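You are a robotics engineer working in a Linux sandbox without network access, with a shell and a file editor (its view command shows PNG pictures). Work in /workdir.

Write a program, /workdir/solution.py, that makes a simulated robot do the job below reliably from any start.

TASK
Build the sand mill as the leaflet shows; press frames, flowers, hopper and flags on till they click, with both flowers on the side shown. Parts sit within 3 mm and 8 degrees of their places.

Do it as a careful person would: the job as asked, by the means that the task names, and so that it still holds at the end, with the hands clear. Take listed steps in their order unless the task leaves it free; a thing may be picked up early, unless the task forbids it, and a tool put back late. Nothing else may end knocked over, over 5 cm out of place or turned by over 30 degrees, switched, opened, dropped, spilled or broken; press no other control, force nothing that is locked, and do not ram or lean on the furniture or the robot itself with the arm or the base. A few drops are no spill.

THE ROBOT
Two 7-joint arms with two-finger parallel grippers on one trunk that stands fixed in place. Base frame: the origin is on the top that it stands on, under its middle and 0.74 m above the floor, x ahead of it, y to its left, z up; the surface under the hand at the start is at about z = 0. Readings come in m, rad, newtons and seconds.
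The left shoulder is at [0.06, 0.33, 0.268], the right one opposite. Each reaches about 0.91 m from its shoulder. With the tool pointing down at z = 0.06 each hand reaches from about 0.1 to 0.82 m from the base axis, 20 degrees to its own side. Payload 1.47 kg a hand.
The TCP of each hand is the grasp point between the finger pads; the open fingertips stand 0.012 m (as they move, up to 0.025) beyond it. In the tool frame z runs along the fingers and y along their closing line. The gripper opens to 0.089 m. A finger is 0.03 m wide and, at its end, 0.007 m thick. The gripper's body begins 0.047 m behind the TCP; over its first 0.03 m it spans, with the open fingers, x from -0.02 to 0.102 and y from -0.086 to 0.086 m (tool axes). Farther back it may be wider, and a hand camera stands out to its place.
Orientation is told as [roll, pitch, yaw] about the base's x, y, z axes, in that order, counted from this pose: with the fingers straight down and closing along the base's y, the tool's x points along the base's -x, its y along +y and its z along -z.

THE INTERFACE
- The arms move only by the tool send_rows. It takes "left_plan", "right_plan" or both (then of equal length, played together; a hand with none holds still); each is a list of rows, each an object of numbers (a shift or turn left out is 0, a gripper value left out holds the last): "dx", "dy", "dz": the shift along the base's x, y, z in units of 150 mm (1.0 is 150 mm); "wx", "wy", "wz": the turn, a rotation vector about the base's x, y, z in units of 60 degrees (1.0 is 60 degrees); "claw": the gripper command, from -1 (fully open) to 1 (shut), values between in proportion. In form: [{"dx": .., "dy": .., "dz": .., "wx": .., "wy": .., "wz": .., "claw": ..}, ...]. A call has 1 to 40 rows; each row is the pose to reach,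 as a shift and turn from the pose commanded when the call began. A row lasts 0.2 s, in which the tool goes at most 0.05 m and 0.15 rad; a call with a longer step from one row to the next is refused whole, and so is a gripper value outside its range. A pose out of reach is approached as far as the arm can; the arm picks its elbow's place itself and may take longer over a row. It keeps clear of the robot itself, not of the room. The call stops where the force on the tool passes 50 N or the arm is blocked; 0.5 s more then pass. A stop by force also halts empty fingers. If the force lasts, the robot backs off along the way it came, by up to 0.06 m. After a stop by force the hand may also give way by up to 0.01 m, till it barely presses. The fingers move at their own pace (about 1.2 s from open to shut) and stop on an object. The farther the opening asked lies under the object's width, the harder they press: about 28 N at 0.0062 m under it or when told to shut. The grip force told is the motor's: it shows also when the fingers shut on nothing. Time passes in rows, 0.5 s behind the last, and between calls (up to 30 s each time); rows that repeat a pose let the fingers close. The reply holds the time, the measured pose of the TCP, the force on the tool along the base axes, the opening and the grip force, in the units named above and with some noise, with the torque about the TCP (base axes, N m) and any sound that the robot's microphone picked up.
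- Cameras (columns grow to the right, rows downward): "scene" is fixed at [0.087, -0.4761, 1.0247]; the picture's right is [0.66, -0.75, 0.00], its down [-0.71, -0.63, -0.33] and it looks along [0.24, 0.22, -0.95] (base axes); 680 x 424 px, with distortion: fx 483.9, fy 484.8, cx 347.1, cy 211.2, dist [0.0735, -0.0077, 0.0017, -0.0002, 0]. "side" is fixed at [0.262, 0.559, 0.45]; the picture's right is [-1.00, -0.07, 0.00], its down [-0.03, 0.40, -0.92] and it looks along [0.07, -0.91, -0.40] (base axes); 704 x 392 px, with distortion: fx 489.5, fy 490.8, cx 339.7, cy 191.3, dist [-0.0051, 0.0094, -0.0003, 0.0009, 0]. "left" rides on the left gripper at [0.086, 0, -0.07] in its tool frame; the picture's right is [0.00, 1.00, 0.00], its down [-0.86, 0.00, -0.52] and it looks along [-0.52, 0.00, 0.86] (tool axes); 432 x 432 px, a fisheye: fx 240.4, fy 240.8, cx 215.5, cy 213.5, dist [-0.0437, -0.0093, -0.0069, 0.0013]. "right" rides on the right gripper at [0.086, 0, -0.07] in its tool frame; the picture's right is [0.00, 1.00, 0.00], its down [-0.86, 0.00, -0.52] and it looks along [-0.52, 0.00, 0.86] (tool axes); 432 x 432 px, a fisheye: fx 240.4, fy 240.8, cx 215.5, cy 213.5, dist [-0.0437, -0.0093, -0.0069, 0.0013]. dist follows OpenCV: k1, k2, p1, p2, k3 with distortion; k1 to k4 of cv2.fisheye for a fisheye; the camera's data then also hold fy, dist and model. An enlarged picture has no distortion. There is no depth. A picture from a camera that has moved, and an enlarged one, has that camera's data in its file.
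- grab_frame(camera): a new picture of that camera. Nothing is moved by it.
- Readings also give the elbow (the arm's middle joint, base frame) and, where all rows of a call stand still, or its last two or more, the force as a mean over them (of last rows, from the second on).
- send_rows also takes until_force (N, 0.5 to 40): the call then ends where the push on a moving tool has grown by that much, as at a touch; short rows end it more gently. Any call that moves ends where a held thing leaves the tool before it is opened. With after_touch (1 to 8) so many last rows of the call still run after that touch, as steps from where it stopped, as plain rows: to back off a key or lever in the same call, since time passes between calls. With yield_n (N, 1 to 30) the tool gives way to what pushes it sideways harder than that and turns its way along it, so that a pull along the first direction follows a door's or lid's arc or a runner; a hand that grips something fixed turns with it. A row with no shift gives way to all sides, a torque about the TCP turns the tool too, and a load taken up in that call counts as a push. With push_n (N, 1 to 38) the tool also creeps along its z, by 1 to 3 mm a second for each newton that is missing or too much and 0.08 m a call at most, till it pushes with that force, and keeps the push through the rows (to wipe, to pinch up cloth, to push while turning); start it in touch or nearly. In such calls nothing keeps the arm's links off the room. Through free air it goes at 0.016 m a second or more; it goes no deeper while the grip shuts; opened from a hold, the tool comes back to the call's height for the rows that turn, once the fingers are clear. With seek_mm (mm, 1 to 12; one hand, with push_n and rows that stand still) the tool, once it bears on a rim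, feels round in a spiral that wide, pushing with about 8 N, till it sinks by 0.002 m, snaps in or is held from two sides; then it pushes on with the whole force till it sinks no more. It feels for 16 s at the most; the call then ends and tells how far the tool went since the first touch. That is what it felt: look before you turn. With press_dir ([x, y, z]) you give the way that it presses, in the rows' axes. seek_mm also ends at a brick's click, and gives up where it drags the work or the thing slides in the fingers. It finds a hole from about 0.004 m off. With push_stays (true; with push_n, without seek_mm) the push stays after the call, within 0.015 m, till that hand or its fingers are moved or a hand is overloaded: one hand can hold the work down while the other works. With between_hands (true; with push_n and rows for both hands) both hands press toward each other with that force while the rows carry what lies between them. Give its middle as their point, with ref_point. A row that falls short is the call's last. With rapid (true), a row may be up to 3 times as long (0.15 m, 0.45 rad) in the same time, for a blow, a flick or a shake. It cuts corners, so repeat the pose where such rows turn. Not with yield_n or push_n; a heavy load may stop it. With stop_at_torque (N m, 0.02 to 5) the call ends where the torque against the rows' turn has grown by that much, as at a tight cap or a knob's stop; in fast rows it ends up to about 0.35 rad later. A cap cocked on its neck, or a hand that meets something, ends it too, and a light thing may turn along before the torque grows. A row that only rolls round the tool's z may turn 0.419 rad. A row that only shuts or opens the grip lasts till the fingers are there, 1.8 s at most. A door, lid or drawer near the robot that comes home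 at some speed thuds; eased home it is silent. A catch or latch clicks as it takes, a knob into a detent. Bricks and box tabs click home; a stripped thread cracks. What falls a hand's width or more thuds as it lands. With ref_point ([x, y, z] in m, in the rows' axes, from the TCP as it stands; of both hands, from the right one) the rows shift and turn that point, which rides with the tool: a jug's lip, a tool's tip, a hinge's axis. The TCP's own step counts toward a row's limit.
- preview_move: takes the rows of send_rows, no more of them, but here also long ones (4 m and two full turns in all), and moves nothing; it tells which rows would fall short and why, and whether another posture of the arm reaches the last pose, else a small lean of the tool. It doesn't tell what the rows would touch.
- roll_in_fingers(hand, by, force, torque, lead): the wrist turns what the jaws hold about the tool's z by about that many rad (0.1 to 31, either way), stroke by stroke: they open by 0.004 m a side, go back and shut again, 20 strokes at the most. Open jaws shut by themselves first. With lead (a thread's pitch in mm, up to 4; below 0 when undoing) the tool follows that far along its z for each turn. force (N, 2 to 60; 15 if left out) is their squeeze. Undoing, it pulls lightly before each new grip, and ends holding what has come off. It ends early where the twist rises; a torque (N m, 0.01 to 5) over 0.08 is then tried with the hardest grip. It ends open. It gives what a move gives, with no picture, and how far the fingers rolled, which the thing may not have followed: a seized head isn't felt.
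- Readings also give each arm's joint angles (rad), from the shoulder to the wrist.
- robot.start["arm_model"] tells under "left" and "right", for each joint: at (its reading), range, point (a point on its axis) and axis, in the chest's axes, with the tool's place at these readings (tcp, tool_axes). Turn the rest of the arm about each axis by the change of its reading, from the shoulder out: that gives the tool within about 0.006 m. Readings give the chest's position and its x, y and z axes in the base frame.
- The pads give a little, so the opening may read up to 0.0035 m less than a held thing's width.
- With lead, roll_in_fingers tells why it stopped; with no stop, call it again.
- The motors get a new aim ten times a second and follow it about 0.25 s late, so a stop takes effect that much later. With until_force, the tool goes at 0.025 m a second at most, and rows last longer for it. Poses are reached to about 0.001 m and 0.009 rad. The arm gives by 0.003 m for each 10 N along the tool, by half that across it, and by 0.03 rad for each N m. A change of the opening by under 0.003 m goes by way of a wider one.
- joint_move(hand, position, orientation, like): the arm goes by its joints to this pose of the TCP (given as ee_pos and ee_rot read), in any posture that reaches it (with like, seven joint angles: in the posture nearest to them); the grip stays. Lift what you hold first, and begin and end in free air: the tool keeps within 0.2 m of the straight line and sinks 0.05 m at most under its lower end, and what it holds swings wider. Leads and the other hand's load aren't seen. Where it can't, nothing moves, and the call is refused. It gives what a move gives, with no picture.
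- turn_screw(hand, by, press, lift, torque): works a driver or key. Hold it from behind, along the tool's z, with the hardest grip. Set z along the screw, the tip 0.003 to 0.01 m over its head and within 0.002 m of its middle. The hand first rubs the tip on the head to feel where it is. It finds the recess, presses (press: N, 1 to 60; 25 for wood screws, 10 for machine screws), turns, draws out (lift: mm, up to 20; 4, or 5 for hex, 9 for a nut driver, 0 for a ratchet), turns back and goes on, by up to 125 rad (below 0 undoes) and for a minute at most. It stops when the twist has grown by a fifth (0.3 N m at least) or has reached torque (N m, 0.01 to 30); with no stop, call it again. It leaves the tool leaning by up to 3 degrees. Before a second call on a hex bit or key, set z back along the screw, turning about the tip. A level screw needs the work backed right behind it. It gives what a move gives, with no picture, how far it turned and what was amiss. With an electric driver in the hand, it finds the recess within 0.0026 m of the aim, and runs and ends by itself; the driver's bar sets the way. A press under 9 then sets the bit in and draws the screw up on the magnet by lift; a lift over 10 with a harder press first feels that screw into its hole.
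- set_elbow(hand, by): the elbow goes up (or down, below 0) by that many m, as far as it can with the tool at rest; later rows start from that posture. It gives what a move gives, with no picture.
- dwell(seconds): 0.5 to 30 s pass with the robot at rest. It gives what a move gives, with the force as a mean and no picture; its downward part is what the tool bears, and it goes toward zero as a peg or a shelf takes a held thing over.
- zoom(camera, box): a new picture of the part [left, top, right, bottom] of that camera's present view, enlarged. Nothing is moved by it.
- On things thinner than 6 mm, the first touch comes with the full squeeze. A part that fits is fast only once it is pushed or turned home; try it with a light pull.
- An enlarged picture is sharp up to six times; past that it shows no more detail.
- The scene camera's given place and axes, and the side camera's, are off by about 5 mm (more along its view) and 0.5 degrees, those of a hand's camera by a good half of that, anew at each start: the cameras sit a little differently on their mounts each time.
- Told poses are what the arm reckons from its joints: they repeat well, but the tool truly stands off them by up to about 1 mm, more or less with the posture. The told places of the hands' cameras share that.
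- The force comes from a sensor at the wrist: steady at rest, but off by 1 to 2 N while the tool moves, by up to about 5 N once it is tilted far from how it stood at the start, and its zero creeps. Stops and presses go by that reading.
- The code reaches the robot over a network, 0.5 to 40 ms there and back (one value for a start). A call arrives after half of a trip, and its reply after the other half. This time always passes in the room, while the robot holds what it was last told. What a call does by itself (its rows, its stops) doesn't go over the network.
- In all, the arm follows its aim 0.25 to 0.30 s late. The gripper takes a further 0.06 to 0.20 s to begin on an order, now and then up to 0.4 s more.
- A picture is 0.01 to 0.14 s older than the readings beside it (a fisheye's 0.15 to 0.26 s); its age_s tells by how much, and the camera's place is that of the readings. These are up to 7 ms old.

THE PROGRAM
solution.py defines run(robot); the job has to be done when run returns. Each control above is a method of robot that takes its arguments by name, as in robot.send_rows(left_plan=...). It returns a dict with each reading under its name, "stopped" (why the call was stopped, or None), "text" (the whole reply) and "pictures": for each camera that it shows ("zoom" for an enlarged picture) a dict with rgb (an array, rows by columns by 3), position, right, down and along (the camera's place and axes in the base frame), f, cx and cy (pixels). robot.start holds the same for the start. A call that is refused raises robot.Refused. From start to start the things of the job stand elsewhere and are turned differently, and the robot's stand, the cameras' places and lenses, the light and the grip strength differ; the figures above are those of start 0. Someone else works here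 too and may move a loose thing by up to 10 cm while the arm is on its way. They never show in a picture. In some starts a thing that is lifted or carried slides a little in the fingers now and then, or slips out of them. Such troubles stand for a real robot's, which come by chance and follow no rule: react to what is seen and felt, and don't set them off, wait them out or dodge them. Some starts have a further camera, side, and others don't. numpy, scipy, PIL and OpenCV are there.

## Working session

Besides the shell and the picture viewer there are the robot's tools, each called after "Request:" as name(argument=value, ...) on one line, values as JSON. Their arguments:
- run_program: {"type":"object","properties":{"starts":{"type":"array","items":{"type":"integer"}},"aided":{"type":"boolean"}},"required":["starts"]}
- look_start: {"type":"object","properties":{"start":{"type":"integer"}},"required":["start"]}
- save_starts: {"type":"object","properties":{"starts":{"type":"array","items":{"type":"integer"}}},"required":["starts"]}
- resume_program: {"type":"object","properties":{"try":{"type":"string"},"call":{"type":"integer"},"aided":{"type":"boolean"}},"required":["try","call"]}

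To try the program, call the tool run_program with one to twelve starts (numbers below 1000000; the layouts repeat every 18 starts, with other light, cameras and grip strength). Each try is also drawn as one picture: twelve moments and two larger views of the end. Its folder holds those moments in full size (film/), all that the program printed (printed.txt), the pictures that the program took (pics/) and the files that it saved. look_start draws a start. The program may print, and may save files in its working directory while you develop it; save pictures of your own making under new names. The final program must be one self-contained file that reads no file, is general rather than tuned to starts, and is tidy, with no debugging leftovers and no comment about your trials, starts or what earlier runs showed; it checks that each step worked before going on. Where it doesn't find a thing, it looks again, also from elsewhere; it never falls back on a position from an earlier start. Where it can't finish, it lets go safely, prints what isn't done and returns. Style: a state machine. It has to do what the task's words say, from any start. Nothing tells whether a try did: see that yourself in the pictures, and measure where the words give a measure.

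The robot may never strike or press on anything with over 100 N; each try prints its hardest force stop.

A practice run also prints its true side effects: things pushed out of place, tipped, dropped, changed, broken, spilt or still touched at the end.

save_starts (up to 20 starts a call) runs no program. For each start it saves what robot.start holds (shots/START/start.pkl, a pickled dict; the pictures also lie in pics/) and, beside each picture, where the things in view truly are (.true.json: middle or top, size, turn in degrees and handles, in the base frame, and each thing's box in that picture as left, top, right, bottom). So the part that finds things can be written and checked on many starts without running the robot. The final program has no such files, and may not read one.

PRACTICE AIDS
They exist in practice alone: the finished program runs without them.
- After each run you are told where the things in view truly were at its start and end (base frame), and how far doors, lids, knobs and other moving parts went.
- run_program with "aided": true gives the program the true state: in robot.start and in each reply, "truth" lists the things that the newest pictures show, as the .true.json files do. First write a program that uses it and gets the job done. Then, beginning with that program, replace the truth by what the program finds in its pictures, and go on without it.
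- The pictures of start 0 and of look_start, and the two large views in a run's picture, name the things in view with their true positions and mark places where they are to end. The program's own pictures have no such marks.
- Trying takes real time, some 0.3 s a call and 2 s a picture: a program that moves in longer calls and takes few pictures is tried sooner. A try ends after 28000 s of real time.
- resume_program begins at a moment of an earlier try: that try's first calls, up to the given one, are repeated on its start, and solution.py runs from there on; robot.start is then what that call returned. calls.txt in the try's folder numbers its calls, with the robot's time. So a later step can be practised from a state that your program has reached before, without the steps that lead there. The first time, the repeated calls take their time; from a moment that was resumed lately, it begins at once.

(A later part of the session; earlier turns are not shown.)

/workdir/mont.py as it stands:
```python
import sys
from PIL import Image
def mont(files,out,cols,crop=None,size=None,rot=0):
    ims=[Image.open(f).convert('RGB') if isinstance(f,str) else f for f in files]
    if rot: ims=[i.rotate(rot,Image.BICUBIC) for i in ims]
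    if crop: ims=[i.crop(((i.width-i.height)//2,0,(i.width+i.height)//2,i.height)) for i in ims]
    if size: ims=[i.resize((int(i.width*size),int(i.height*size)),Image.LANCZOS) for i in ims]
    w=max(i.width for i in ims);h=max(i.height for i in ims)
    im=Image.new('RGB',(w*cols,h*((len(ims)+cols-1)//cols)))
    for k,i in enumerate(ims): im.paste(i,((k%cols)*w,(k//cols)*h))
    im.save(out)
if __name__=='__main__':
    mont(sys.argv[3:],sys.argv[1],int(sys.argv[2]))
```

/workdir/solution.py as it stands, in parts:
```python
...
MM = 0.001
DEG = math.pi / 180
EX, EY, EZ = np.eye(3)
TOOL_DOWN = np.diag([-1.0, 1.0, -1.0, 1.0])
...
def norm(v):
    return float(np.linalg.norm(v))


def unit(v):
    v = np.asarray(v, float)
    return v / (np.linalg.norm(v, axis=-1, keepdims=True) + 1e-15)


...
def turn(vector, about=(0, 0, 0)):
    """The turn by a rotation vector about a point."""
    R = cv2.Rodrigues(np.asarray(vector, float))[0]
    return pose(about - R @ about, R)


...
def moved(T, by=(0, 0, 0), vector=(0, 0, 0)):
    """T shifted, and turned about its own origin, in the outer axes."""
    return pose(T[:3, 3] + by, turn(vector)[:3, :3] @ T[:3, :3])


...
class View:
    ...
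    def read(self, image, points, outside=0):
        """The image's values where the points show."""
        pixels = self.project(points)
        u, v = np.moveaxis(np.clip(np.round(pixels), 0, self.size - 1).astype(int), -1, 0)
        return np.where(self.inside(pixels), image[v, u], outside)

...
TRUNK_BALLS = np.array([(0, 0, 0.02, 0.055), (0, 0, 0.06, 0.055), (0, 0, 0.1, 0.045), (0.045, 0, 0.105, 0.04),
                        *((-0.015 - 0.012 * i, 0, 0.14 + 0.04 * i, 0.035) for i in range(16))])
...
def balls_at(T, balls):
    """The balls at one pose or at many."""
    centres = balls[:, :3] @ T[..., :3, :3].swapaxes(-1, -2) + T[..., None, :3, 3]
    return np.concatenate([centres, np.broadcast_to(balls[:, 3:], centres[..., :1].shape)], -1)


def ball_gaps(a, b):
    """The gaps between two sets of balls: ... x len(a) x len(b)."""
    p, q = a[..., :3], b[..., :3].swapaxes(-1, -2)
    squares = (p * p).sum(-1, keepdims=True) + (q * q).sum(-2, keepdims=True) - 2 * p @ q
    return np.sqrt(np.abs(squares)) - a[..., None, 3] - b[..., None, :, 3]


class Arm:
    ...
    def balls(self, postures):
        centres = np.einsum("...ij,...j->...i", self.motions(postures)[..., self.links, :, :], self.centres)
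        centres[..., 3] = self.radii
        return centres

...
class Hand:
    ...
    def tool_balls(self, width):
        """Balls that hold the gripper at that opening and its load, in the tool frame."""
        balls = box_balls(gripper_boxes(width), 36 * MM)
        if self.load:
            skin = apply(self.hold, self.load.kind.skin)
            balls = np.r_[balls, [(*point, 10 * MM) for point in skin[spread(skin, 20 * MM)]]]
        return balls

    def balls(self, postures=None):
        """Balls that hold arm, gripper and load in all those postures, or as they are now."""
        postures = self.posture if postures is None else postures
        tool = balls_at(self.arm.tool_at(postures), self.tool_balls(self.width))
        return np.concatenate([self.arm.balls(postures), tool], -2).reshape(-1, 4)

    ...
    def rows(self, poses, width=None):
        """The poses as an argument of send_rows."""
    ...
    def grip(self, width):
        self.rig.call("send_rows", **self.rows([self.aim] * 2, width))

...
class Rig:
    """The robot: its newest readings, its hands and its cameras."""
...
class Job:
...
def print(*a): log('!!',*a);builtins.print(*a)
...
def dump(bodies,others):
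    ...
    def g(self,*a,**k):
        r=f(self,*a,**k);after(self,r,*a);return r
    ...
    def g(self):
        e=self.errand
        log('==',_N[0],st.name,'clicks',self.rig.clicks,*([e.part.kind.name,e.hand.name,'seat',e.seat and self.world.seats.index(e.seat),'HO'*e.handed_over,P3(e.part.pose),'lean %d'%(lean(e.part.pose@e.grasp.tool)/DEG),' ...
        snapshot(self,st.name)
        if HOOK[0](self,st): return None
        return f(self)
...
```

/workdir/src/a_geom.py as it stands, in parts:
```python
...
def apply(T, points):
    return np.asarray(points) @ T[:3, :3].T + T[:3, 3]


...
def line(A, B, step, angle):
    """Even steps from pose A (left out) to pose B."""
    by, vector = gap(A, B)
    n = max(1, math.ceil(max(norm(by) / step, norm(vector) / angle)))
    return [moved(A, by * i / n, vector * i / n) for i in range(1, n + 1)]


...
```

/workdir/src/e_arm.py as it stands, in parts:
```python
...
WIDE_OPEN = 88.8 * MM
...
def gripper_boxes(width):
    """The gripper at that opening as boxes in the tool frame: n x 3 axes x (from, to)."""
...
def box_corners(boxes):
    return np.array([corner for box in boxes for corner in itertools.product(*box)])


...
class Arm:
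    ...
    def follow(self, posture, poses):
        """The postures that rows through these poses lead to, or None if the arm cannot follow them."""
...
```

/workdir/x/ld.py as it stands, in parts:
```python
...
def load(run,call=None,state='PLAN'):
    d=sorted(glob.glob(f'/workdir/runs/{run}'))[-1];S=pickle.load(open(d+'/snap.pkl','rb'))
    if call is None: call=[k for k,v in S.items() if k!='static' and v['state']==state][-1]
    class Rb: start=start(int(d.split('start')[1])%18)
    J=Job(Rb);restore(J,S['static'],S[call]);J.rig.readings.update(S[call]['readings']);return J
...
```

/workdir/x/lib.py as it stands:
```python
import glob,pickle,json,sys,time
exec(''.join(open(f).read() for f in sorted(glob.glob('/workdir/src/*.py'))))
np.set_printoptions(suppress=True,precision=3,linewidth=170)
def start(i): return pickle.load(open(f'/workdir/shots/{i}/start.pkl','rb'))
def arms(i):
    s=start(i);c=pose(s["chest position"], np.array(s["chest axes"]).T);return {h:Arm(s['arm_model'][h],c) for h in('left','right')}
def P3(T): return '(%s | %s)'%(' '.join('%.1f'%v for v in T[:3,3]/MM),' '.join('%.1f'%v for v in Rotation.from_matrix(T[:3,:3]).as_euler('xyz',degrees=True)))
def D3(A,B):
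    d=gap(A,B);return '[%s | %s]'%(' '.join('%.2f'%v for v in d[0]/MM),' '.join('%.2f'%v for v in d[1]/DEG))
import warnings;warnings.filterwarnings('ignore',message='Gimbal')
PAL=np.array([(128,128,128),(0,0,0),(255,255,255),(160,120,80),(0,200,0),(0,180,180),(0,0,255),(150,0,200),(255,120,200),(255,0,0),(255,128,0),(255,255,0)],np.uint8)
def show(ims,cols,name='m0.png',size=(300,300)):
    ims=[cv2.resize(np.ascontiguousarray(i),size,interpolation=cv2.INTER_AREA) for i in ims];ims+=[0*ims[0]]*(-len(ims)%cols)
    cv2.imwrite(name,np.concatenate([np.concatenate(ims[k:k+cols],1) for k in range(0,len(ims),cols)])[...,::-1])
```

View /workdir/m.png

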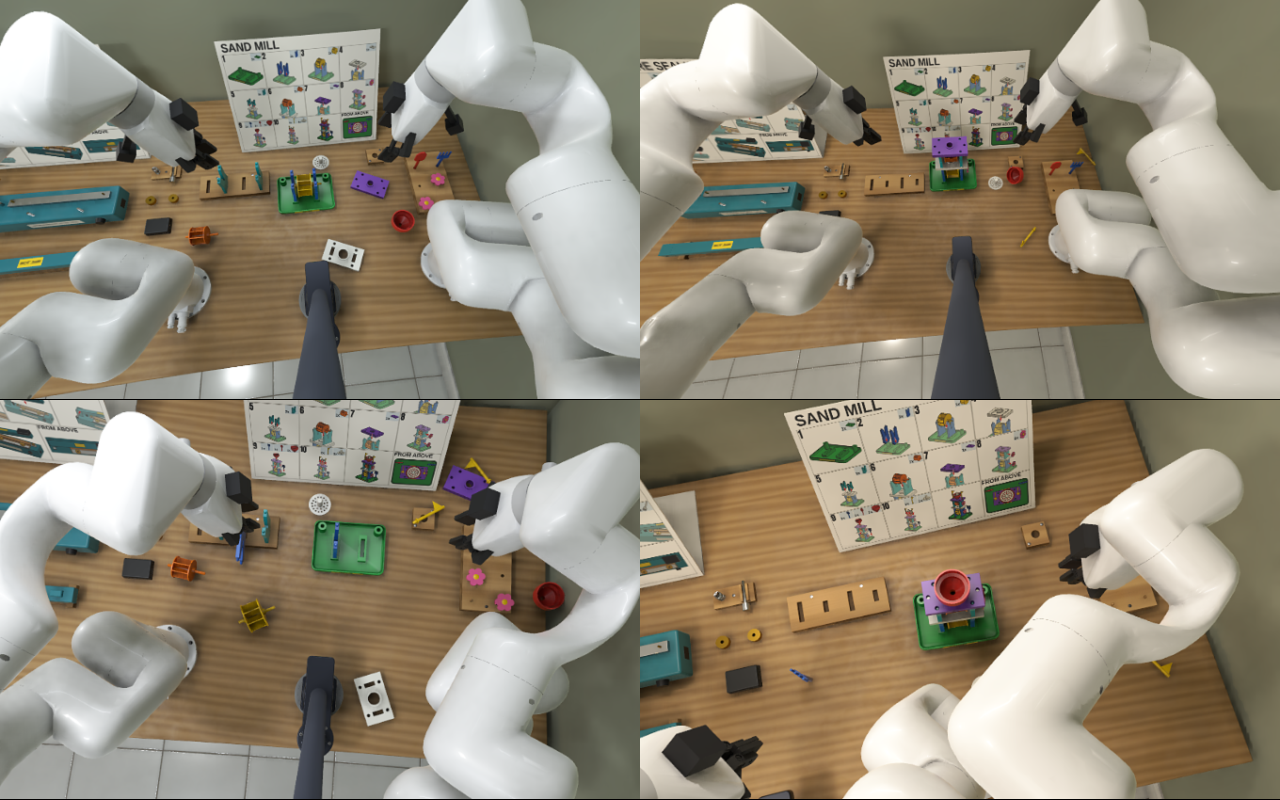

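```bash
cd /workdir && cp solution.py x/sol044.py && cat x/mk.py && cat > x/e1.py <<'E'
def run(robot):
    import time, pickle
    rig=Rig(robot);L,R=rig.hands;rng=np.random.default_rng(1);out=[];t0=time.time()
    for w in (88.8,0,40):
        L.grip(w*MM)
        for k in range(130):
            if time.time()-t0>420: break
            foot=k%2==0
            c=np.array([.06,-.33,0]) if foot else np.zeros(3)
            az=rng.uniform(-10,80)*DEG if foot else rng.uniform(-70,60)*DEG
            d=np.array([math.cos(az),math.sin(az),0]);z=rng.uniform(.02,.07) if k%4<2 else rng.uniform(.02,.2)
            a=rng.uniform(0,2*np.pi);tilt=rng.uniform(0,35)*DEG*(k%3>0)
            T=turn(np.array([math.cos(a),math.sin(a),0])*tilt)@turn(EZ*rng.uniform(-170,20)*DEG)@TOOL_DOWN
            poses=[moved(T,c+d*r+z*EZ) for r in np.linspace(.225,.069,40)]
            try: r=robot.preview_move(**L.rows(poses));txt=r['text']
            except robot.Refused as e: txt='REF '+str(e)
            out.append((w,foot,poses,txt))
            if k<2 and w>80: print(txt[:500],time.time()-t0)
    pickle.dump(out,open('pv.pkl','wb'));print(len(out),time.time()-t0)
E
cat src/*.py x/e1.py > solution.py
```

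```text
# python3 x/mk.py [extra] [run call]
import sys,glob,pickle,zlib,base64,ast
s=''.join(open(f).read() for f in sorted(glob.glob('src/*.py'))).replace('    unknowns = [*bodies','    _views[0] = list(views.values())\n    unknowns = [*bodies')+open('x/dev.py').read()
a=sys.argv[1:]
if a and not a[0][0].isdigit(): s+=open(f'x/{a.pop(0)}.py').read()
if a:
    d=glob.glob(f'runs/{a[0]}*');assert len(d)==1,d
    S=pickle.load(open(d[0]+'/snap.pkl','rb'));s+=f"\nRESUME={base64.b64encode(zlib.compress(pickle.dumps((S['static'],S[int(a[1])],int(a[1])))))!r}\n"
ast.parse(s);open('solution.py','w').write(s)
```

Request:
run_program(starts=[0], aided=true)

```text
start 0: the program ran to its end; ended at 10 s after 393 calls; force stops 0; side effects: none; picture: runs/045_start0/film.png
truly, at the start (base frame, m): green mill base middle [0.35, -0.245, 0.014], turned -89.0 degrees; white mill floor middle [0.265, -0.455, 0.008], turned -90.0 degrees; purple mill roof middle [0.382, -0.444, 0.008], turned 57.0 degrees; yellow mill wheel middle [0.153, -0.165, 0.031], turned 173.0 degrees; orange mill wheel middle [0.269, 0.058, 0.023], turned 180.0 degrees; red toy spade middle [0.39, -0.562, 0.053], turned -90.0 degrees; blue toy rake middle [0.39, -0.628, 0.048], turned -90.0 degrees; white sieve middle [0.208, -0.321, 0.014], turned -178.0 degrees; tall blue frame middle [0.395, 0.04, 0.055], turned -90.0 degrees; short teal frame middle [0.395, -0.01, 0.046], turned -90.0 degrees; tall blue frame middle [0.395, -0.06, 0.055], turned -90.0 degrees; short teal frame middle [0.395, -0.11, 0.046], turned -90.0 degrees; pink flower middle [0.326, -0.595, 0.03], turned -84.0 degrees; yellow flag middle [0.209, -0.373, 0.005], turned 18.0 degrees; pink flower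 middle [0.27, -0.613, 0.03], turned -90.0 degrees; yellow flag middle [0.307, -0.336, 0.007], turned -8.0 degrees
truly, at the end (base frame, m): green mill base middle [0.35, -0.245, 0.014], turned -89.0 degrees; white mill floor middle [0.265, -0.455, 0.008], turned -90.0 degrees; purple mill roof middle [0.382, -0.444, 0.008], turned 57.0 degrees; yellow mill wheel middle [0.153, -0.165, 0.031], turned 173.0 degrees; orange mill wheel middle [0.269, 0.058, 0.023], turned 180.0 degrees; red toy spade middle [0.39, -0.562, 0.053], turned -90.0 degrees; blue toy rake middle [0.39, -0.628, 0.048], turned -90.0 degrees; white sieve middle [0.208, -0.321, 0.014], turned -178.0 degrees; tall blue frame middle [0.395, 0.04, 0.055], turned -90.0 degrees; short teal frame middle [0.395, -0.01, 0.046], turned -90.0 degrees; tall blue frame middle [0.395, -0.06, 0.055], turned -90.0 degrees; short teal frame middle [0.395, -0.11, 0.046], turned -90.0 degrees; pink flower middle [0.326, -0.595, 0.03], turned -84.0 degrees; yellow flag middle [0.209, -0.373, 0.005], turned 18.0 degrees; pink flower middle [0.27, -0.613, 0.03], turned -90.0 degrees; yellow flag middle [0.307, -0.336, 0.007], turned -8.0 degrees
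left hand would fall short: row 1, 2, 3, 4, 5, 6, 7, 8, 12, 13, 14, 15, 16, 17, 18, 19, 20, 21, 22, 23, 24, 25, 26, 27, 28, 29, 30, 31, 32, 33, 34, 35, 36, 37, 38, 39, 40 (row 1: joint 7 at its end (1 is at the shoulder); short by 0.009 m and 0.052 rad; no clear posture reaches the last pose from here) 1.3628466129302979
left hand would fall short: row 1, 2, 3, 4, 5, 6, 7, 8, 9, 10, 11, 12, 13, 14, 15, 16, 17, 18, 19, 20, 21, 22, 23, 24, 25, 26, 27, 28, 29, 30, 31, 32, 33, 34, 35, 36, 37, 38, 39, 40 (row 1: joint 7 at its end (1 is at the shoulder); short by 0.139 m and 1.117 rad; no clear posture reaches the last pose from here; it does with the tool turned by [0.244, 0.052, -0.07] rad about the base axes) 1.9007022380828857
390 282.93708658218384
```

```bash
cd /workdir && cp x/sol044.py solution.py; cat > x/t2.py <<'E'
exec(open('/workdir/x/lib.py').read())
import collections
D=pickle.load(open('runs/045_start0/pv.pkl','rb'));C=collections.Counter();S=[]
for w,foot,poses,t in D:
    m=re.search(r'\(row (\d+): ([^;]*); short by ([\d.]+) m and ([\d.]+)',t)
    C[(m.group(2)[:30],int(m.group(1))>1) if m else t[:40]]+=1
    if m and int(m.group(1))>1 and 'meet' in m.group(2): S.append((w,foot,poses[int(m.group(1))-2],m.group(2)[-12:],float(m.group(3))))
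print(C)
class Rb: start=start(0)
rig=Rig(Rb);L,R=rig.hands
av=np.r_[TRUNK_BALLS-(0,0,0,8*MM),R.arm.balls(R.posture)[R.arm.links==0]]
for w,foot,T,why_,sh in sorted(S,key=lambda s:(s[1],s[0])):
    c=np.array([.06,-.33,0])*foot;tb=L.tool_balls(w*MM);g=ball_gaps(balls_at(T,tb),av);i,j=np.unravel_index(g.argmin(),g.shape)
    d=T[:3,:3].T@unit((c-T[:3,3])*(1,1,0))
    print(int(w),'foot' if foot else 'trunk','r%d z%d'%(norm((T[:3,3]-c)[:2])/MM,T[2,3]/MM),'dir',d.round(1),'gap %d'%(g.min()/MM),(tb[i,:3]/MM).astype(int),j,why_[-4:])
pickle.dump(S,open('x/pvS.pkl','wb'))
E
OMP_NUM_THREADS=1 python3 x/t2.py > x/t2.out; head -1 x/t2.out; wc -l x/t2.out; awk 'NR>1 && NR%3==0' x/t2.out
```

```text
Counter({('the arm would meet the other a', True): 93, ("the arm would meet the robot's", True): 91, ('joint 7 at its end (1 is at th', False): 88, ('the arm would meet the other a', False): 49, 'every row is in reach': 27, ('joint 2, 7 at its end (1 is at', False): 26, ('the arm is stretched', False): 8, ("the arm would meet the robot's", False): 3, ('joint 4, 7 at its end (1 is at', False): 2, ('joint 4 at its end (1 is at th', False): 1, ('the arm is stretched', True): 1, ('joint 2, 4 at its end (1 is at', False): 1})
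185 x/t2.out
0 trunk r137 z50 dir [ 1.  -0.1 -0.2] gap -34 [ 75   0 -68] 3 body
0 trunk r172 z23 dir [ 0.8 -0.4 -0.5] gap -19 [  26  -33 -139] 3 body
0 trunk r77 z46 dir [-0.5 -0.8 -0. ] gap -26 [-11   0 -62] 3 body
0 trunk r80 z44 dir [ 0.3 -1.  -0. ] gap -22 [ 11 -35 -62] 3 body
0 trunk r153 z38 dir [ 1.   0.1 -0.3] gap -28 [ 94   0 -89] 3 body
0 trunk r161 z30 dir [ 0.9 -0.2 -0.3] gap -24 [ 94   0 -89] 3 body
0 trunk r73 z46 dir [0.9 0.2 0.2] gap -25 [ 11  35 -62] 3 body
0 trunk r77 z59 dir [-0.2 -1.   0. ] gap -17 [-11 -35 -62] 3 body
0 trunk r121 z35 dir [ 1.  -0.1  0. ] gap -43 [ 75   0 -68] 3 body
40 trunk r84 z67 dir [ 0.1 -1.   0. ] gap -33 [  0 -42 -34] 3 body
40 trunk r77 z32 dir [ 0.9 -0.5  0. ] gap -37 [ 11 -35 -62] 3 body
40 trunk r112 z69 dir [1. 0. 0.] gap -15 [ 75   0 -68] 3 body
40 trunk r84 z34 dir [-0.7 -0.7 -0.1] gap -18 [-16   0 -93] 3 body
40 trunk r88 z47 dir [ 0.3 -0.9  0.2] gap -27 [ 11 -35 -62] 3 body
40 trunk r93 z28 dir [-0.4 -0.9  0. ] gap -36 [-16 -35 -93] 3 body
40 trunk r93 z53 dir [-0.2 -1.  -0.1] gap -12 [-11 -35 -62] 3 body
40 trunk r73 z55 dir [0.9 0.1 0.3] gap -10 [  0  42 -34] 3 body
88 trunk r109 z47 dir [ 1.  -0.2  0.1] gap -18 [ 94   0 -68] 2 body
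88 trunk r137 z39 dir [ 0.9 -0.3 -0.2] gap -30 [ 75   0 -89] 3 body
88 trunk r84 z53 dir [ 0.8 -0.6  0.1] gap -25 [ 11 -35 -62] 3 body
88 trunk r109 z26 dir [ 0.3 -0.9  0.3] gap -13 [  0 -69 -54] 3 body
88 trunk r105 z59 dir [ 0.3 -1.   0. ] gap -40 [  0 -69 -54] 3 body
88 trunk r121 z42 dir [1. 0. 0.] gap -34 [ 75   0 -68] 3 body
88 trunk r80 z68 dir [ 0.6 -0.8  0. ] gap -32 [  0 -55 -33] 3 body
88 trunk r77 z49 dir [ 0.9 -0.4  0. ] gap -28 [ 11   0 -62] 3 body
88 trunk r77 z110 dir [ 0.2 -1.   0. ] gap -31 [  0 -47   2] 3 body
88 trunk r116 z25 dir [0.9 0.4 0. ] gap -10 [ 94   0 -68] 2 body
0 foot r221 z188 dir [-0.9 -0.4  0. ] gap 113 [ -26  -33 -120] 27  arm
0 foot r197 z55 dir [ 0.9 -0.3 -0.1] gap 34 [ 94   0 -89] 24  arm
0 foot r193 z57 dir [ 0.1 -1.   0. ] gap 76 [ 16 -35 -93] 24  arm
0 foot r196 z84 dir [ 0.7 -0.7 -0. ] gap 76 [ 94   0 -68] 24  arm
0 foot r189 z77 dir [ 0.7 -0.7  0. ] gap 61 [ 94   0 -68] 24  arm
0 foot r177 z48 dir [ 0.8 -0.6 -0. ] gap 52 [ 94   0 -68] 23  arm
0 foot r168 z23 dir [-0.6 -0.8  0. ] gap 51 [-16 -35 -93] 23  arm
0 foot r185 z57 dir [ 0.8 -0.6  0. ] gap 47 [ 94   0 -89] 24  arm
0 foot r177 z36 dir [-0.3 -1.   0. ] gap 56 [ 94   0 -68] 3  arm
40 foot r185 z63 dir [ 1.  -0.2  0. ] gap 21 [ 94   0 -89] 24  arm
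40 foot r112 z63 dir [-0.7 -0.7  0. ] gap 8 [-11 -35 -62] 23 body
40 foot r217 z64 dir [ 0.6 -0.8 -0.2] gap 82 [  26  -33 -139] 25  arm
40 foot r185 z192 dir [ 0.1 -1.   0.1] gap 75 [  0 -46 -54] 26  arm
40 foot r181 z68 dir [ 0.9 -0.3  0. ] gap 25 [ 94   0 -89] 24  arm
40 foot r156 z46 dir [ 0.6 -0.8  0.1] gap 42 [ 94   0 -89] 24  arm
40 foot r193 z149 dir [ 0.4 -0.9  0. ] gap 75 [ 16 -35 -93] 26  arm
40 foot r185 z61 dir [ 0.1 -1.  -0. ] gap 63 [  0 -46 -54] 23  arm
40 foot r173 z20 dir [-0.5 -0.9  0. ] gap 55 [-16 -35 -93] 23  arm
40 foot r209 z87 dir [-0.4 -0.9 -0.1] gap 80 [ -26  -33 -139] 26  arm
40 foot r165 z43 dir [-0.1 -1.  -0.2] gap 33 [ -26  -33 -139] 25  arm
40 foot r217 z29 dir [-0.3 -0.9 -0.2] gap 49 [ 94   0 -68] 3  arm
40 foot r225 z135 dir [ 1.  -0.2  0.1] gap 70 [ 94   0 -68] 26  arm
40 foot r153 z26 dir [ 0.5 -0.9  0.1] gap 45 [ 16 -35 -93] 23  arm
88 foot r177 z62 dir [ 0.5 -0.8  0. ] gap 49 [  0 -69 -54] 23  arm
88 foot r129 z33 dir [ 0.6 -0.7  0.4] gap 28 [  0 -47   2] 21 body
88 foot r197 z68 dir [-0.1 -1.  -0.1] gap 49 [  0 -69 -74] 23  arm
88 foot r177 z64 dir [ 0.7 -0.7  0. ] gap 56 [ 94   0 -89] 24  arm
88 foot r193 z120 dir [-0.5 -0.9 -0. ] gap 62 [  0 -69 -74] 25  arm
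88 foot r185 z141 dir [-0.  -1.   0.2] gap 52 [  0 -69 -54] 25  arm
88 foot r184 z41 dir [-1.  -0.3  0. ] gap 77 [ -26  -33 -120] 24  arm
88 foot r129 z68 dir [ 0.5 -0.9  0.1] gap 3 [  0 -69 -54] 24 body
88 foot r184 z78 dir [ 0.5 -0.9  0. ] gap 54 [  0 -69 -74] 24  arm
88 foot r181 z155 dir [-1.   0.1 -0.1] gap 77 [ -26  -33 -120] 27  arm
88 foot r213 z41 dir [-0.  -1.  -0.1] gap 53 [ 94   0 -68] 3  arm
```

```bash
cd /workdir && cat > x/t3.py <<'E'
exec(open('/workdir/x/lib.py').read())
S=pickle.load(open('x/pvS.pkl','rb'))
class Rb: start=start(0)
rig=Rig(Rb);L,R=rig.hands
RB=R.balls();G=[]
for w,foot,T,why_,sh in S:
    if not foot: continue
    tb=L.tool_balls(w*MM)
    p=L.arm.follow(L.posture,line(L.pose,T,.02,.05))
    if p is None: continue
    B=np.r_[L.arm.balls(p[-1]),balls_at(T,tb)];g=ball_gaps(B,RB);i,j=np.unravel_index(g.argmin(),g.shape)
    if 'body' in why_:
        c=np.array([.06,-.33,0]);d=T[:3,:3].T@unit((c-T[:3,3])*(1,1,0))
        co=apply(T,box_corners(gripper_boxes(w*MM)));k=np.linalg.norm((co-c)[:,:2],axis=1).argmin()
        co2=apply(T,box_corners(gripper_boxes(WIDE_OPEN)));co2=co2[co2[:,2]<.16]
        print(int(w),'r%d z%d'%(norm((T[:3,3]-c)[:2])/MM,T[2,3]/MM),d.round(1),'gap',int(g.min()/MM),'corner r %d z %d'%(norm((co[k]-c)[:2])/MM,co[k,2]/MM),'open r %d'%(np.linalg.norm((co2-c)[:,:2],axis=1).min()/MM))
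    else: G.append((int(g.min()/MM),int(np.r_[L.arm.links,[7]*99][i]),int(j)))
print(sorted(G))
E
OMP_NUM_THREADS=1 python3 x/t3.py; python3 - <<'E'
import json,glob,numpy as np,cv2
best=[]
for f in glob.glob('/workdir/runs/044_start9[2-5]/pics/*.json')+glob.glob('/workdir/shots/*/pics/*side.json'):
    if 'true' in f: continue
    p=json.load(open(f))
    if 'position' not in p: continue
    r=np.array([0.02,0,.08])-p['position'];d=np.linalg.norm(r)
    if r@p['along']/d>(.8 if 'zoom' not in f else .97): best.append((round(d,2),np.round(p['position'],2).tolist(),f))
for b in sorted(best)[:8]: print(b)
E
```

```text
88 r129 z33 [ 0.6 -0.7  0.4] gap 28 corner r 81 z 42 open r 81
88 r129 z95 [ 0.5 -0.9  0.2] gap -1 corner r 59 z 163 open r 64
88 r129 z68 [ 0.5 -0.9  0.1] gap 3 corner r 55 z 132 open r 55
0 r105 z63 [ 0.6 -0.7  0.3] gap 3 corner r 63 z 158 open r 58
0 r93 z54 [-0.4 -0.9  0.3] gap 10 corner r 62 z 109 open r 39
40 r121 z63 [ 0.2 -0.9  0.2] gap 17 corner r 71 z 119 open r 47
40 r117 z28 [ 0.7 -0.7  0.2] gap 22 corner r 73 z 87 open r 60
40 r121 z65 [ 0.5 -0.8  0.1] gap 18 corner r 70 z 123 open r 51
[(-19, 7, 9), (-12, 7, 9), (-9, 6, 9), (-8, 6, 9), (-8, 6, 9), (-7, 6, 9), (-7, 7, 9), (-7, 7, 10), (-6, 6, 9), (-6, 7, 9), (-5, 7, 10), (-4, 6, 9), (-4, 6, 9), (-4, 6, 10), (-3, 6, 9), (-3, 7, 9), (-3, 7, 9), (-2, 6, 9), (-2, 6, 9), (-2, 6, 10), (-2, 6, 10), (-2, 6, 10), (-2, 7, 10), (-1, 6, 10), (-1, 7, 9), (0, 6, 10), (0, 6, 10), (0, 6, 12), (0, 7, 10), (1, 6, 10), (1, 6, 10), (1, 6, 10), (1, 6, 10), (1, 6, 10), (1, 6, 11), (2, 6, 9), (2, 6, 10), (2, 6, 10), (2, 7, 10), (2, 7, 11), (3, 6, 10), (3, 6, 10), (3, 7, 10), (4, 6, 10), (4, 6, 11), (5, 6, 10), (5, 7, 10), (5, 7, 10), (6, 6, 10), (9, 6, 11), (10, 6, 10), (10, 6, 11), (11, 5, 11), (13, 6, 10), (13, 6, 11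), (15, 6, 11), (15, 6, 11), (16, 6, 11), (17, 6, 10), (17, 6, 10), (19, 6, 11), (20, 6, 10), (20, 6, 11), (21, 6, 10), (21, 6, 10), (23, 6, 11), (25, 6, 10), (25, 6, 11), (26, 6, 10)]
(np.float64(0.39), [-0.01, 0.06, 0.46], '/workdir/runs/044_start92/pics/285_right.json')
(np.float64(0.39), [0.05, 0.1, 0.46], '/workdir/runs/044_start92/pics/305_left.json')
(np.float64(0.39), [0.1, 0.05, 0.46], '/workdir/runs/044_start92/pics/319_right.json')
(np.float64(0.39), [0.12, -0.01, 0.46], '/workdir/runs/044_start92/pics/339_left.json')
(np.float64(0.4), [0.05, -0.13, 0.46], '/workdir/runs/044_start92/pics/355_right.json')
(np.float64(0.4), [0.08, 0.12, 0.46], '/workdir/runs/044_start92/pics/364_left.json')
(np.float64(0.41), [0.15, -0.06, 0.46], '/workdir/runs/044_start92/pics/384_right.json')
(np.float64(0.42), [0.2, 0.06, 0.46], '/workdir/runs/044_start92/pics/393_left.json')
```

```bash
cd /workdir && grep -vE "joint_move.*dq 0.0[0-9] *$" runs/044_start104/out.txt | sed -n '/== 61 PICK_UP/,/== 217/p' | cut -c1-250 | grep -E "FIND|==|!!|left the|fit" | head -50; grep -E "#(69|7[0-3]|11[3-8]) " runs/044_start104/out.txt | cut -c1-170;  grep -E "#(18[6-9]|19[01]) " runs/044_start105/out.txt | cut -c1-170; python3 mont.py m.png 3 runs/044_start104/pics/{330_right,334_left,337_left,344_zoom,345_zoom,346_zoom}.png
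```

```text
== 61 PICK_UP clicks 0 base right seat 0  (225.4 -43.2 0.1 | -0.2 0.0 -55.8) lean 0 cost 0.2
  fit1 base s 0.70 c 0.96 n 1353 v2 (225.3 -42.6 -0.1 | -0.0 0.0 -55.9) moved [-0.1 0.6 -0.1 | 0.0 0.0 -0.1]
== 72 PUT_DOWN clicks 0
   #73 t=96.2 cpu 0.1 joint_move  right (320.0 -13.3 75.8 | 0.0 -0.3 -179.7) F[-0.2, -0.2, -0.1] w0.0/19 q[0.91 0.07 -0.03 2.45 0.01 0.62 0.87] dq 0.03 LIKE [ 0.88  0.07 -0.    2.45  0.    0.62  0.88] stopped (right hand): the held thing left the too
!! PUT_DOWN: the right arm was stopped: stopped (right hand): the held thing left the tool; the commanded pose is now the measured one
== 73 RECOVER clicks 0
== 74 SURVEY clicks 0
  FIND base (322.7 -42.5 0.0 | 0.0 -0.0 -90.0) [[(0, 0.7, 1353), (0, 0.62, 1223)], [(0, 0.67, 3853), (0, 0.58, 3927)], [(0, 0.67, 3894), (0, 0.58, 3875)], (0.92, 0.97)]
  FIND spade (341.4 -312.4 3.9 | -0.2 0.4 90.8) [[(0, 0.69, 639), (0, 0.69, 639), (0, 0.3, 613)], [(0, 0.69, 640), (0, 0.69, 640)], (0.62, 0.62)]
  FIND rake (340.6 -377.3 3.9 | 0.1 -0.2 89.8) [[(0, 0.58, 1073), (0, 0.57, 1060), (0, 0.27, 1141)], [(0, 0.58, 1074), (0, 0.58, 1074)], (0.65, 0.59)]
== 107 PLAN clicks 0
== 107 PICK_UP clicks 0 blue frame left seat 1  (346.2 190.9 15.9 | -0.0 -0.3 0.1) lean 0 cost 0.1
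  fit2 blue frame s 0.79 c 0.94 n 543 v2 (345.4 191.0 15.9 | 0.1 -0.1 -0.0) moved [-0.6 0.1 -0.1 | 0.1 -0.1 -0.2]
== 117 INSERT clicks 0
   #118 t=174.7 cpu 0.3 joint_move  left (345.0 190.4 213.8 | 0.0 0.1 -180.0) F[0.1, 0.0, -0.2] w0.0/17 q[0.44 -0.52 0.02 2.56 0.01 1.09 0.45] dq 0.50 LIKE [ 0.92 -0.01  0.    2.31 -0.    0.84  0.92] stopped (left hand): the held thing left the tool;
!! INSERT: the left arm was stopped: stopped (left hand): the held thing left the tool; the commanded pose is now the measured one
== 118 RECOVER clicks 0
== 119 SURVEY clicks 0
  FIND blue frame None [[(0, 0.79, 543), (0, 0.79, 543)], [(1, 0.22, 1497), (98, 0.27, 1212), (2, 0.21, 1470)], [(99, 0.28, 1209)], (0.68, 0.65), [(0, 0.16, 1145), (1, 0.16, 1076), (1, 0.15, 1161)], [(1, 0.17, 1074), (1, 0.17, 1074)], (0.51, 0.29), [
  FIND rake (340.5 -376.7 3.9 | 0.2 -0.6 90.3) [[(1, 0.23, 858), (93, 0.15, 905), (5, 0.24, 828)], [(1, 0.22, 866), (1, 0.22, 866)], (0.57, 0.41), [(0, 0.55, 939), (0, 0.56, 940), (1, 0.55, 942)], [(0, 0.56, 938), (0, 0.56, 938)], (0.57, 0.58), [(93,
== 154 PLAN clicks 0
== 154 PICK_UP clicks 0 blue frame left seat 1  (345.5 291.6 15.9 | 0.7 -0.4 0.1) lean 0 cost 0.4
  fit3 blue frame s 0.72 c 0.91 n 234 v1 (345.0 290.9 16.0 | 0.0 0.2 -0.1) moved [-0.2 -0.1 -0.0 | 0.0 0.2 -0.3]
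== 163 INSERT clicks 0
  fit4 blue frame s 0.70 c 0.94 n 386 v2 (323.5 -12.7 40.4 | 0.0 -0.7 -0.2) moved [0.3 0.2 -0.6 | 0.0 -0.4 -0.1]
  fit4 base s 0.68 c 0.96 n 1484 v2 (322.5 -42.8 -0.2 | 0.0 -0.0 -90.0) moved [-0.2 -0.3 -0.3 | 0.0 0.0 0.0]
  fit5 blue frame s 0.69 c 0.97 n 388 v2 (322.8 -12.7 29.7 | -0.0 -0.2 -0.2) moved [-0.2 -0.2 -0.1 | -0.0 -0.1 -0.2]
  fit5 base s 0.66 c 0.95 n 1349 v2 (322.6 -42.6 -0.3 | 0.0 -0.0 -89.9) moved [0.1 0.2 -0.1 | 0.0 0.0 0.0]
== 187 INSPECT clicks 1
  fit6 blue frame s 0.68 c 0.97 n 525 v2 (322.4 -11.6 15.1 | 0.0 -0.2 -0.1) moved [-0.3 0.9 -0.9 | 0.1 -0.1 -0.1]
  fit6 base s 0.64 c 0.94 n 1272 v2 (322.5 -41.5 -0.0 | 0.0 -0.0 -90.0) moved [-0.2 1.0 -0.1 | 0.0 0.0 0.0]
== 190 PLAN clicks 1
!! PLAN: no way was found to fetch the blue frame
== 190 RECOVER clicks 1
== 190 SURVEY clicks 1
  FIND blue frame None [[(0, 0.72, 234), (0, 0.72, 234)], [(4, 0.37, 901), (34, 0.4, 884), (86, 0.34, 878)], [(4, 0.35, 956), (4, 0.35, 956)], (0.64, 0.59)]
== 217 PLAN clicks 1
   #69 t=89.6 cpu 0.0 send_rows until_force=4 right (208.8 -17.6 30.2 | 0.1 -0.3 -145.9) F[-0.1, -0.1, 0.0] w33.9/0
   #70 t=91.2 cpu 0.0 send_rows  right (208.7 -17.7 30.2 | 0.1 -0.3 -145.9) F[0.0, -0.1, 0.1] w18.0/23
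   #71 t=92.8 cpu 0.0 send_rows  right (208.2 -18.1 55.8 | -0.0 -0.3 -145.9) F[0.2, 0.0, -1.1] w18.0/23
   #72 t=93.8 cpu 0.0 send_rows  right (208.3 -18.1 75.8 | -0.0 -0.3 -145.9) F[-0.3, 0.1, -1.1] w18.0/23
   #73 t=96.2 cpu 0.1 joint_move  right (320.0 -13.3 75.8 | 0.0 -0.3 -179.7) F[-0.2, -0.2, -0.1] w0.0/19 q[0.91 0.07 -0.03 2.45 0.01 0.62 0.87] dq 0.03 LIKE [ 0.88  0.07 
   #113 t=165.3 cpu 0.5 send_rows  left (344.7 190.9 129.2 | -0.1 0.2 -180.0) F[0.6, -0.4, 0.1] w26.1/0
   #114 t=168.7 cpu 0.0 send_rows until_force=4 left (345.2 190.5 89.3 | -0.1 0.1 180.0) F[0.4, -0.1, -0.1] w26.1/0
   #115 t=170.3 cpu 0.0 send_rows  left (345.2 190.5 89.2 | -0.1 0.1 180.0) F[0.7, -0.2, -0.1] w8.1/23
   #116 t=172.1 cpu 0.0 send_rows  left (345.3 190.7 114.2 | -0.1 0.1 180.0) F[0.4, -0.3, -0.9] w8.1/23
   #117 t=173.7 cpu 0.0 send_rows  left (345.2 190.5 213.9 | 0.0 0.2 180.0) F[0.5, -0.3, -0.4] w0.0/18
   #118 t=174.7 cpu 0.3 joint_move  left (345.0 190.4 213.8 | 0.0 0.1 -180.0) F[0.1, 0.0, -0.2] w0.0/17 q[0.44 -0.52 0.02 2.56 0.01 1.09 0.45] dq 0.50 LIKE [ 0.92 -0.01  
   #186 t=267.0 cpu 0.0 send_rows until_force=4 left (281.7 -263.5 43.1 | 0.1 -20.0 60.0) F[0.1, 0.5, 0.7] w21.2/0
   #187 t=268.6 cpu 0.0 send_rows  left (281.8 -263.7 44.3 | 0.0 -20.0 60.0) F[0.1, 0.2, 0.8] w6.4/28
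   #188 t=270.3 cpu 0.0 send_rows  left (282.1 -263.7 68.9 | 0.1 -20.0 60.0) F[0.0, 0.1, 0.3] w6.4/28
   #189 t=271.3 cpu 0.0 send_rows  left (281.1 -263.2 93.1 | 0.1 -20.0 60.0) F[-0.1, 0.2, 0.5] w6.4/28
   #190 t=273.5 cpu 0.5 joint_move  left (177.0 -115.8 77.5 | 6.2 -18.1 103.2) F[-0.1, 0.4, 0.6] w6.4/28 q[1.25 0.41 0.02 1.92 0.09 1.13 -0.10] dq 0.02
   #191 t=277.2 cpu 0.0 send_rows until_force=3 left (177.3 -116.2 50.9 | 6.2 -18.1 103.1) F[-0.4, 0.4, 0.9] w0.0/22 stopped in row 16 (left hand): the held thing left th
```

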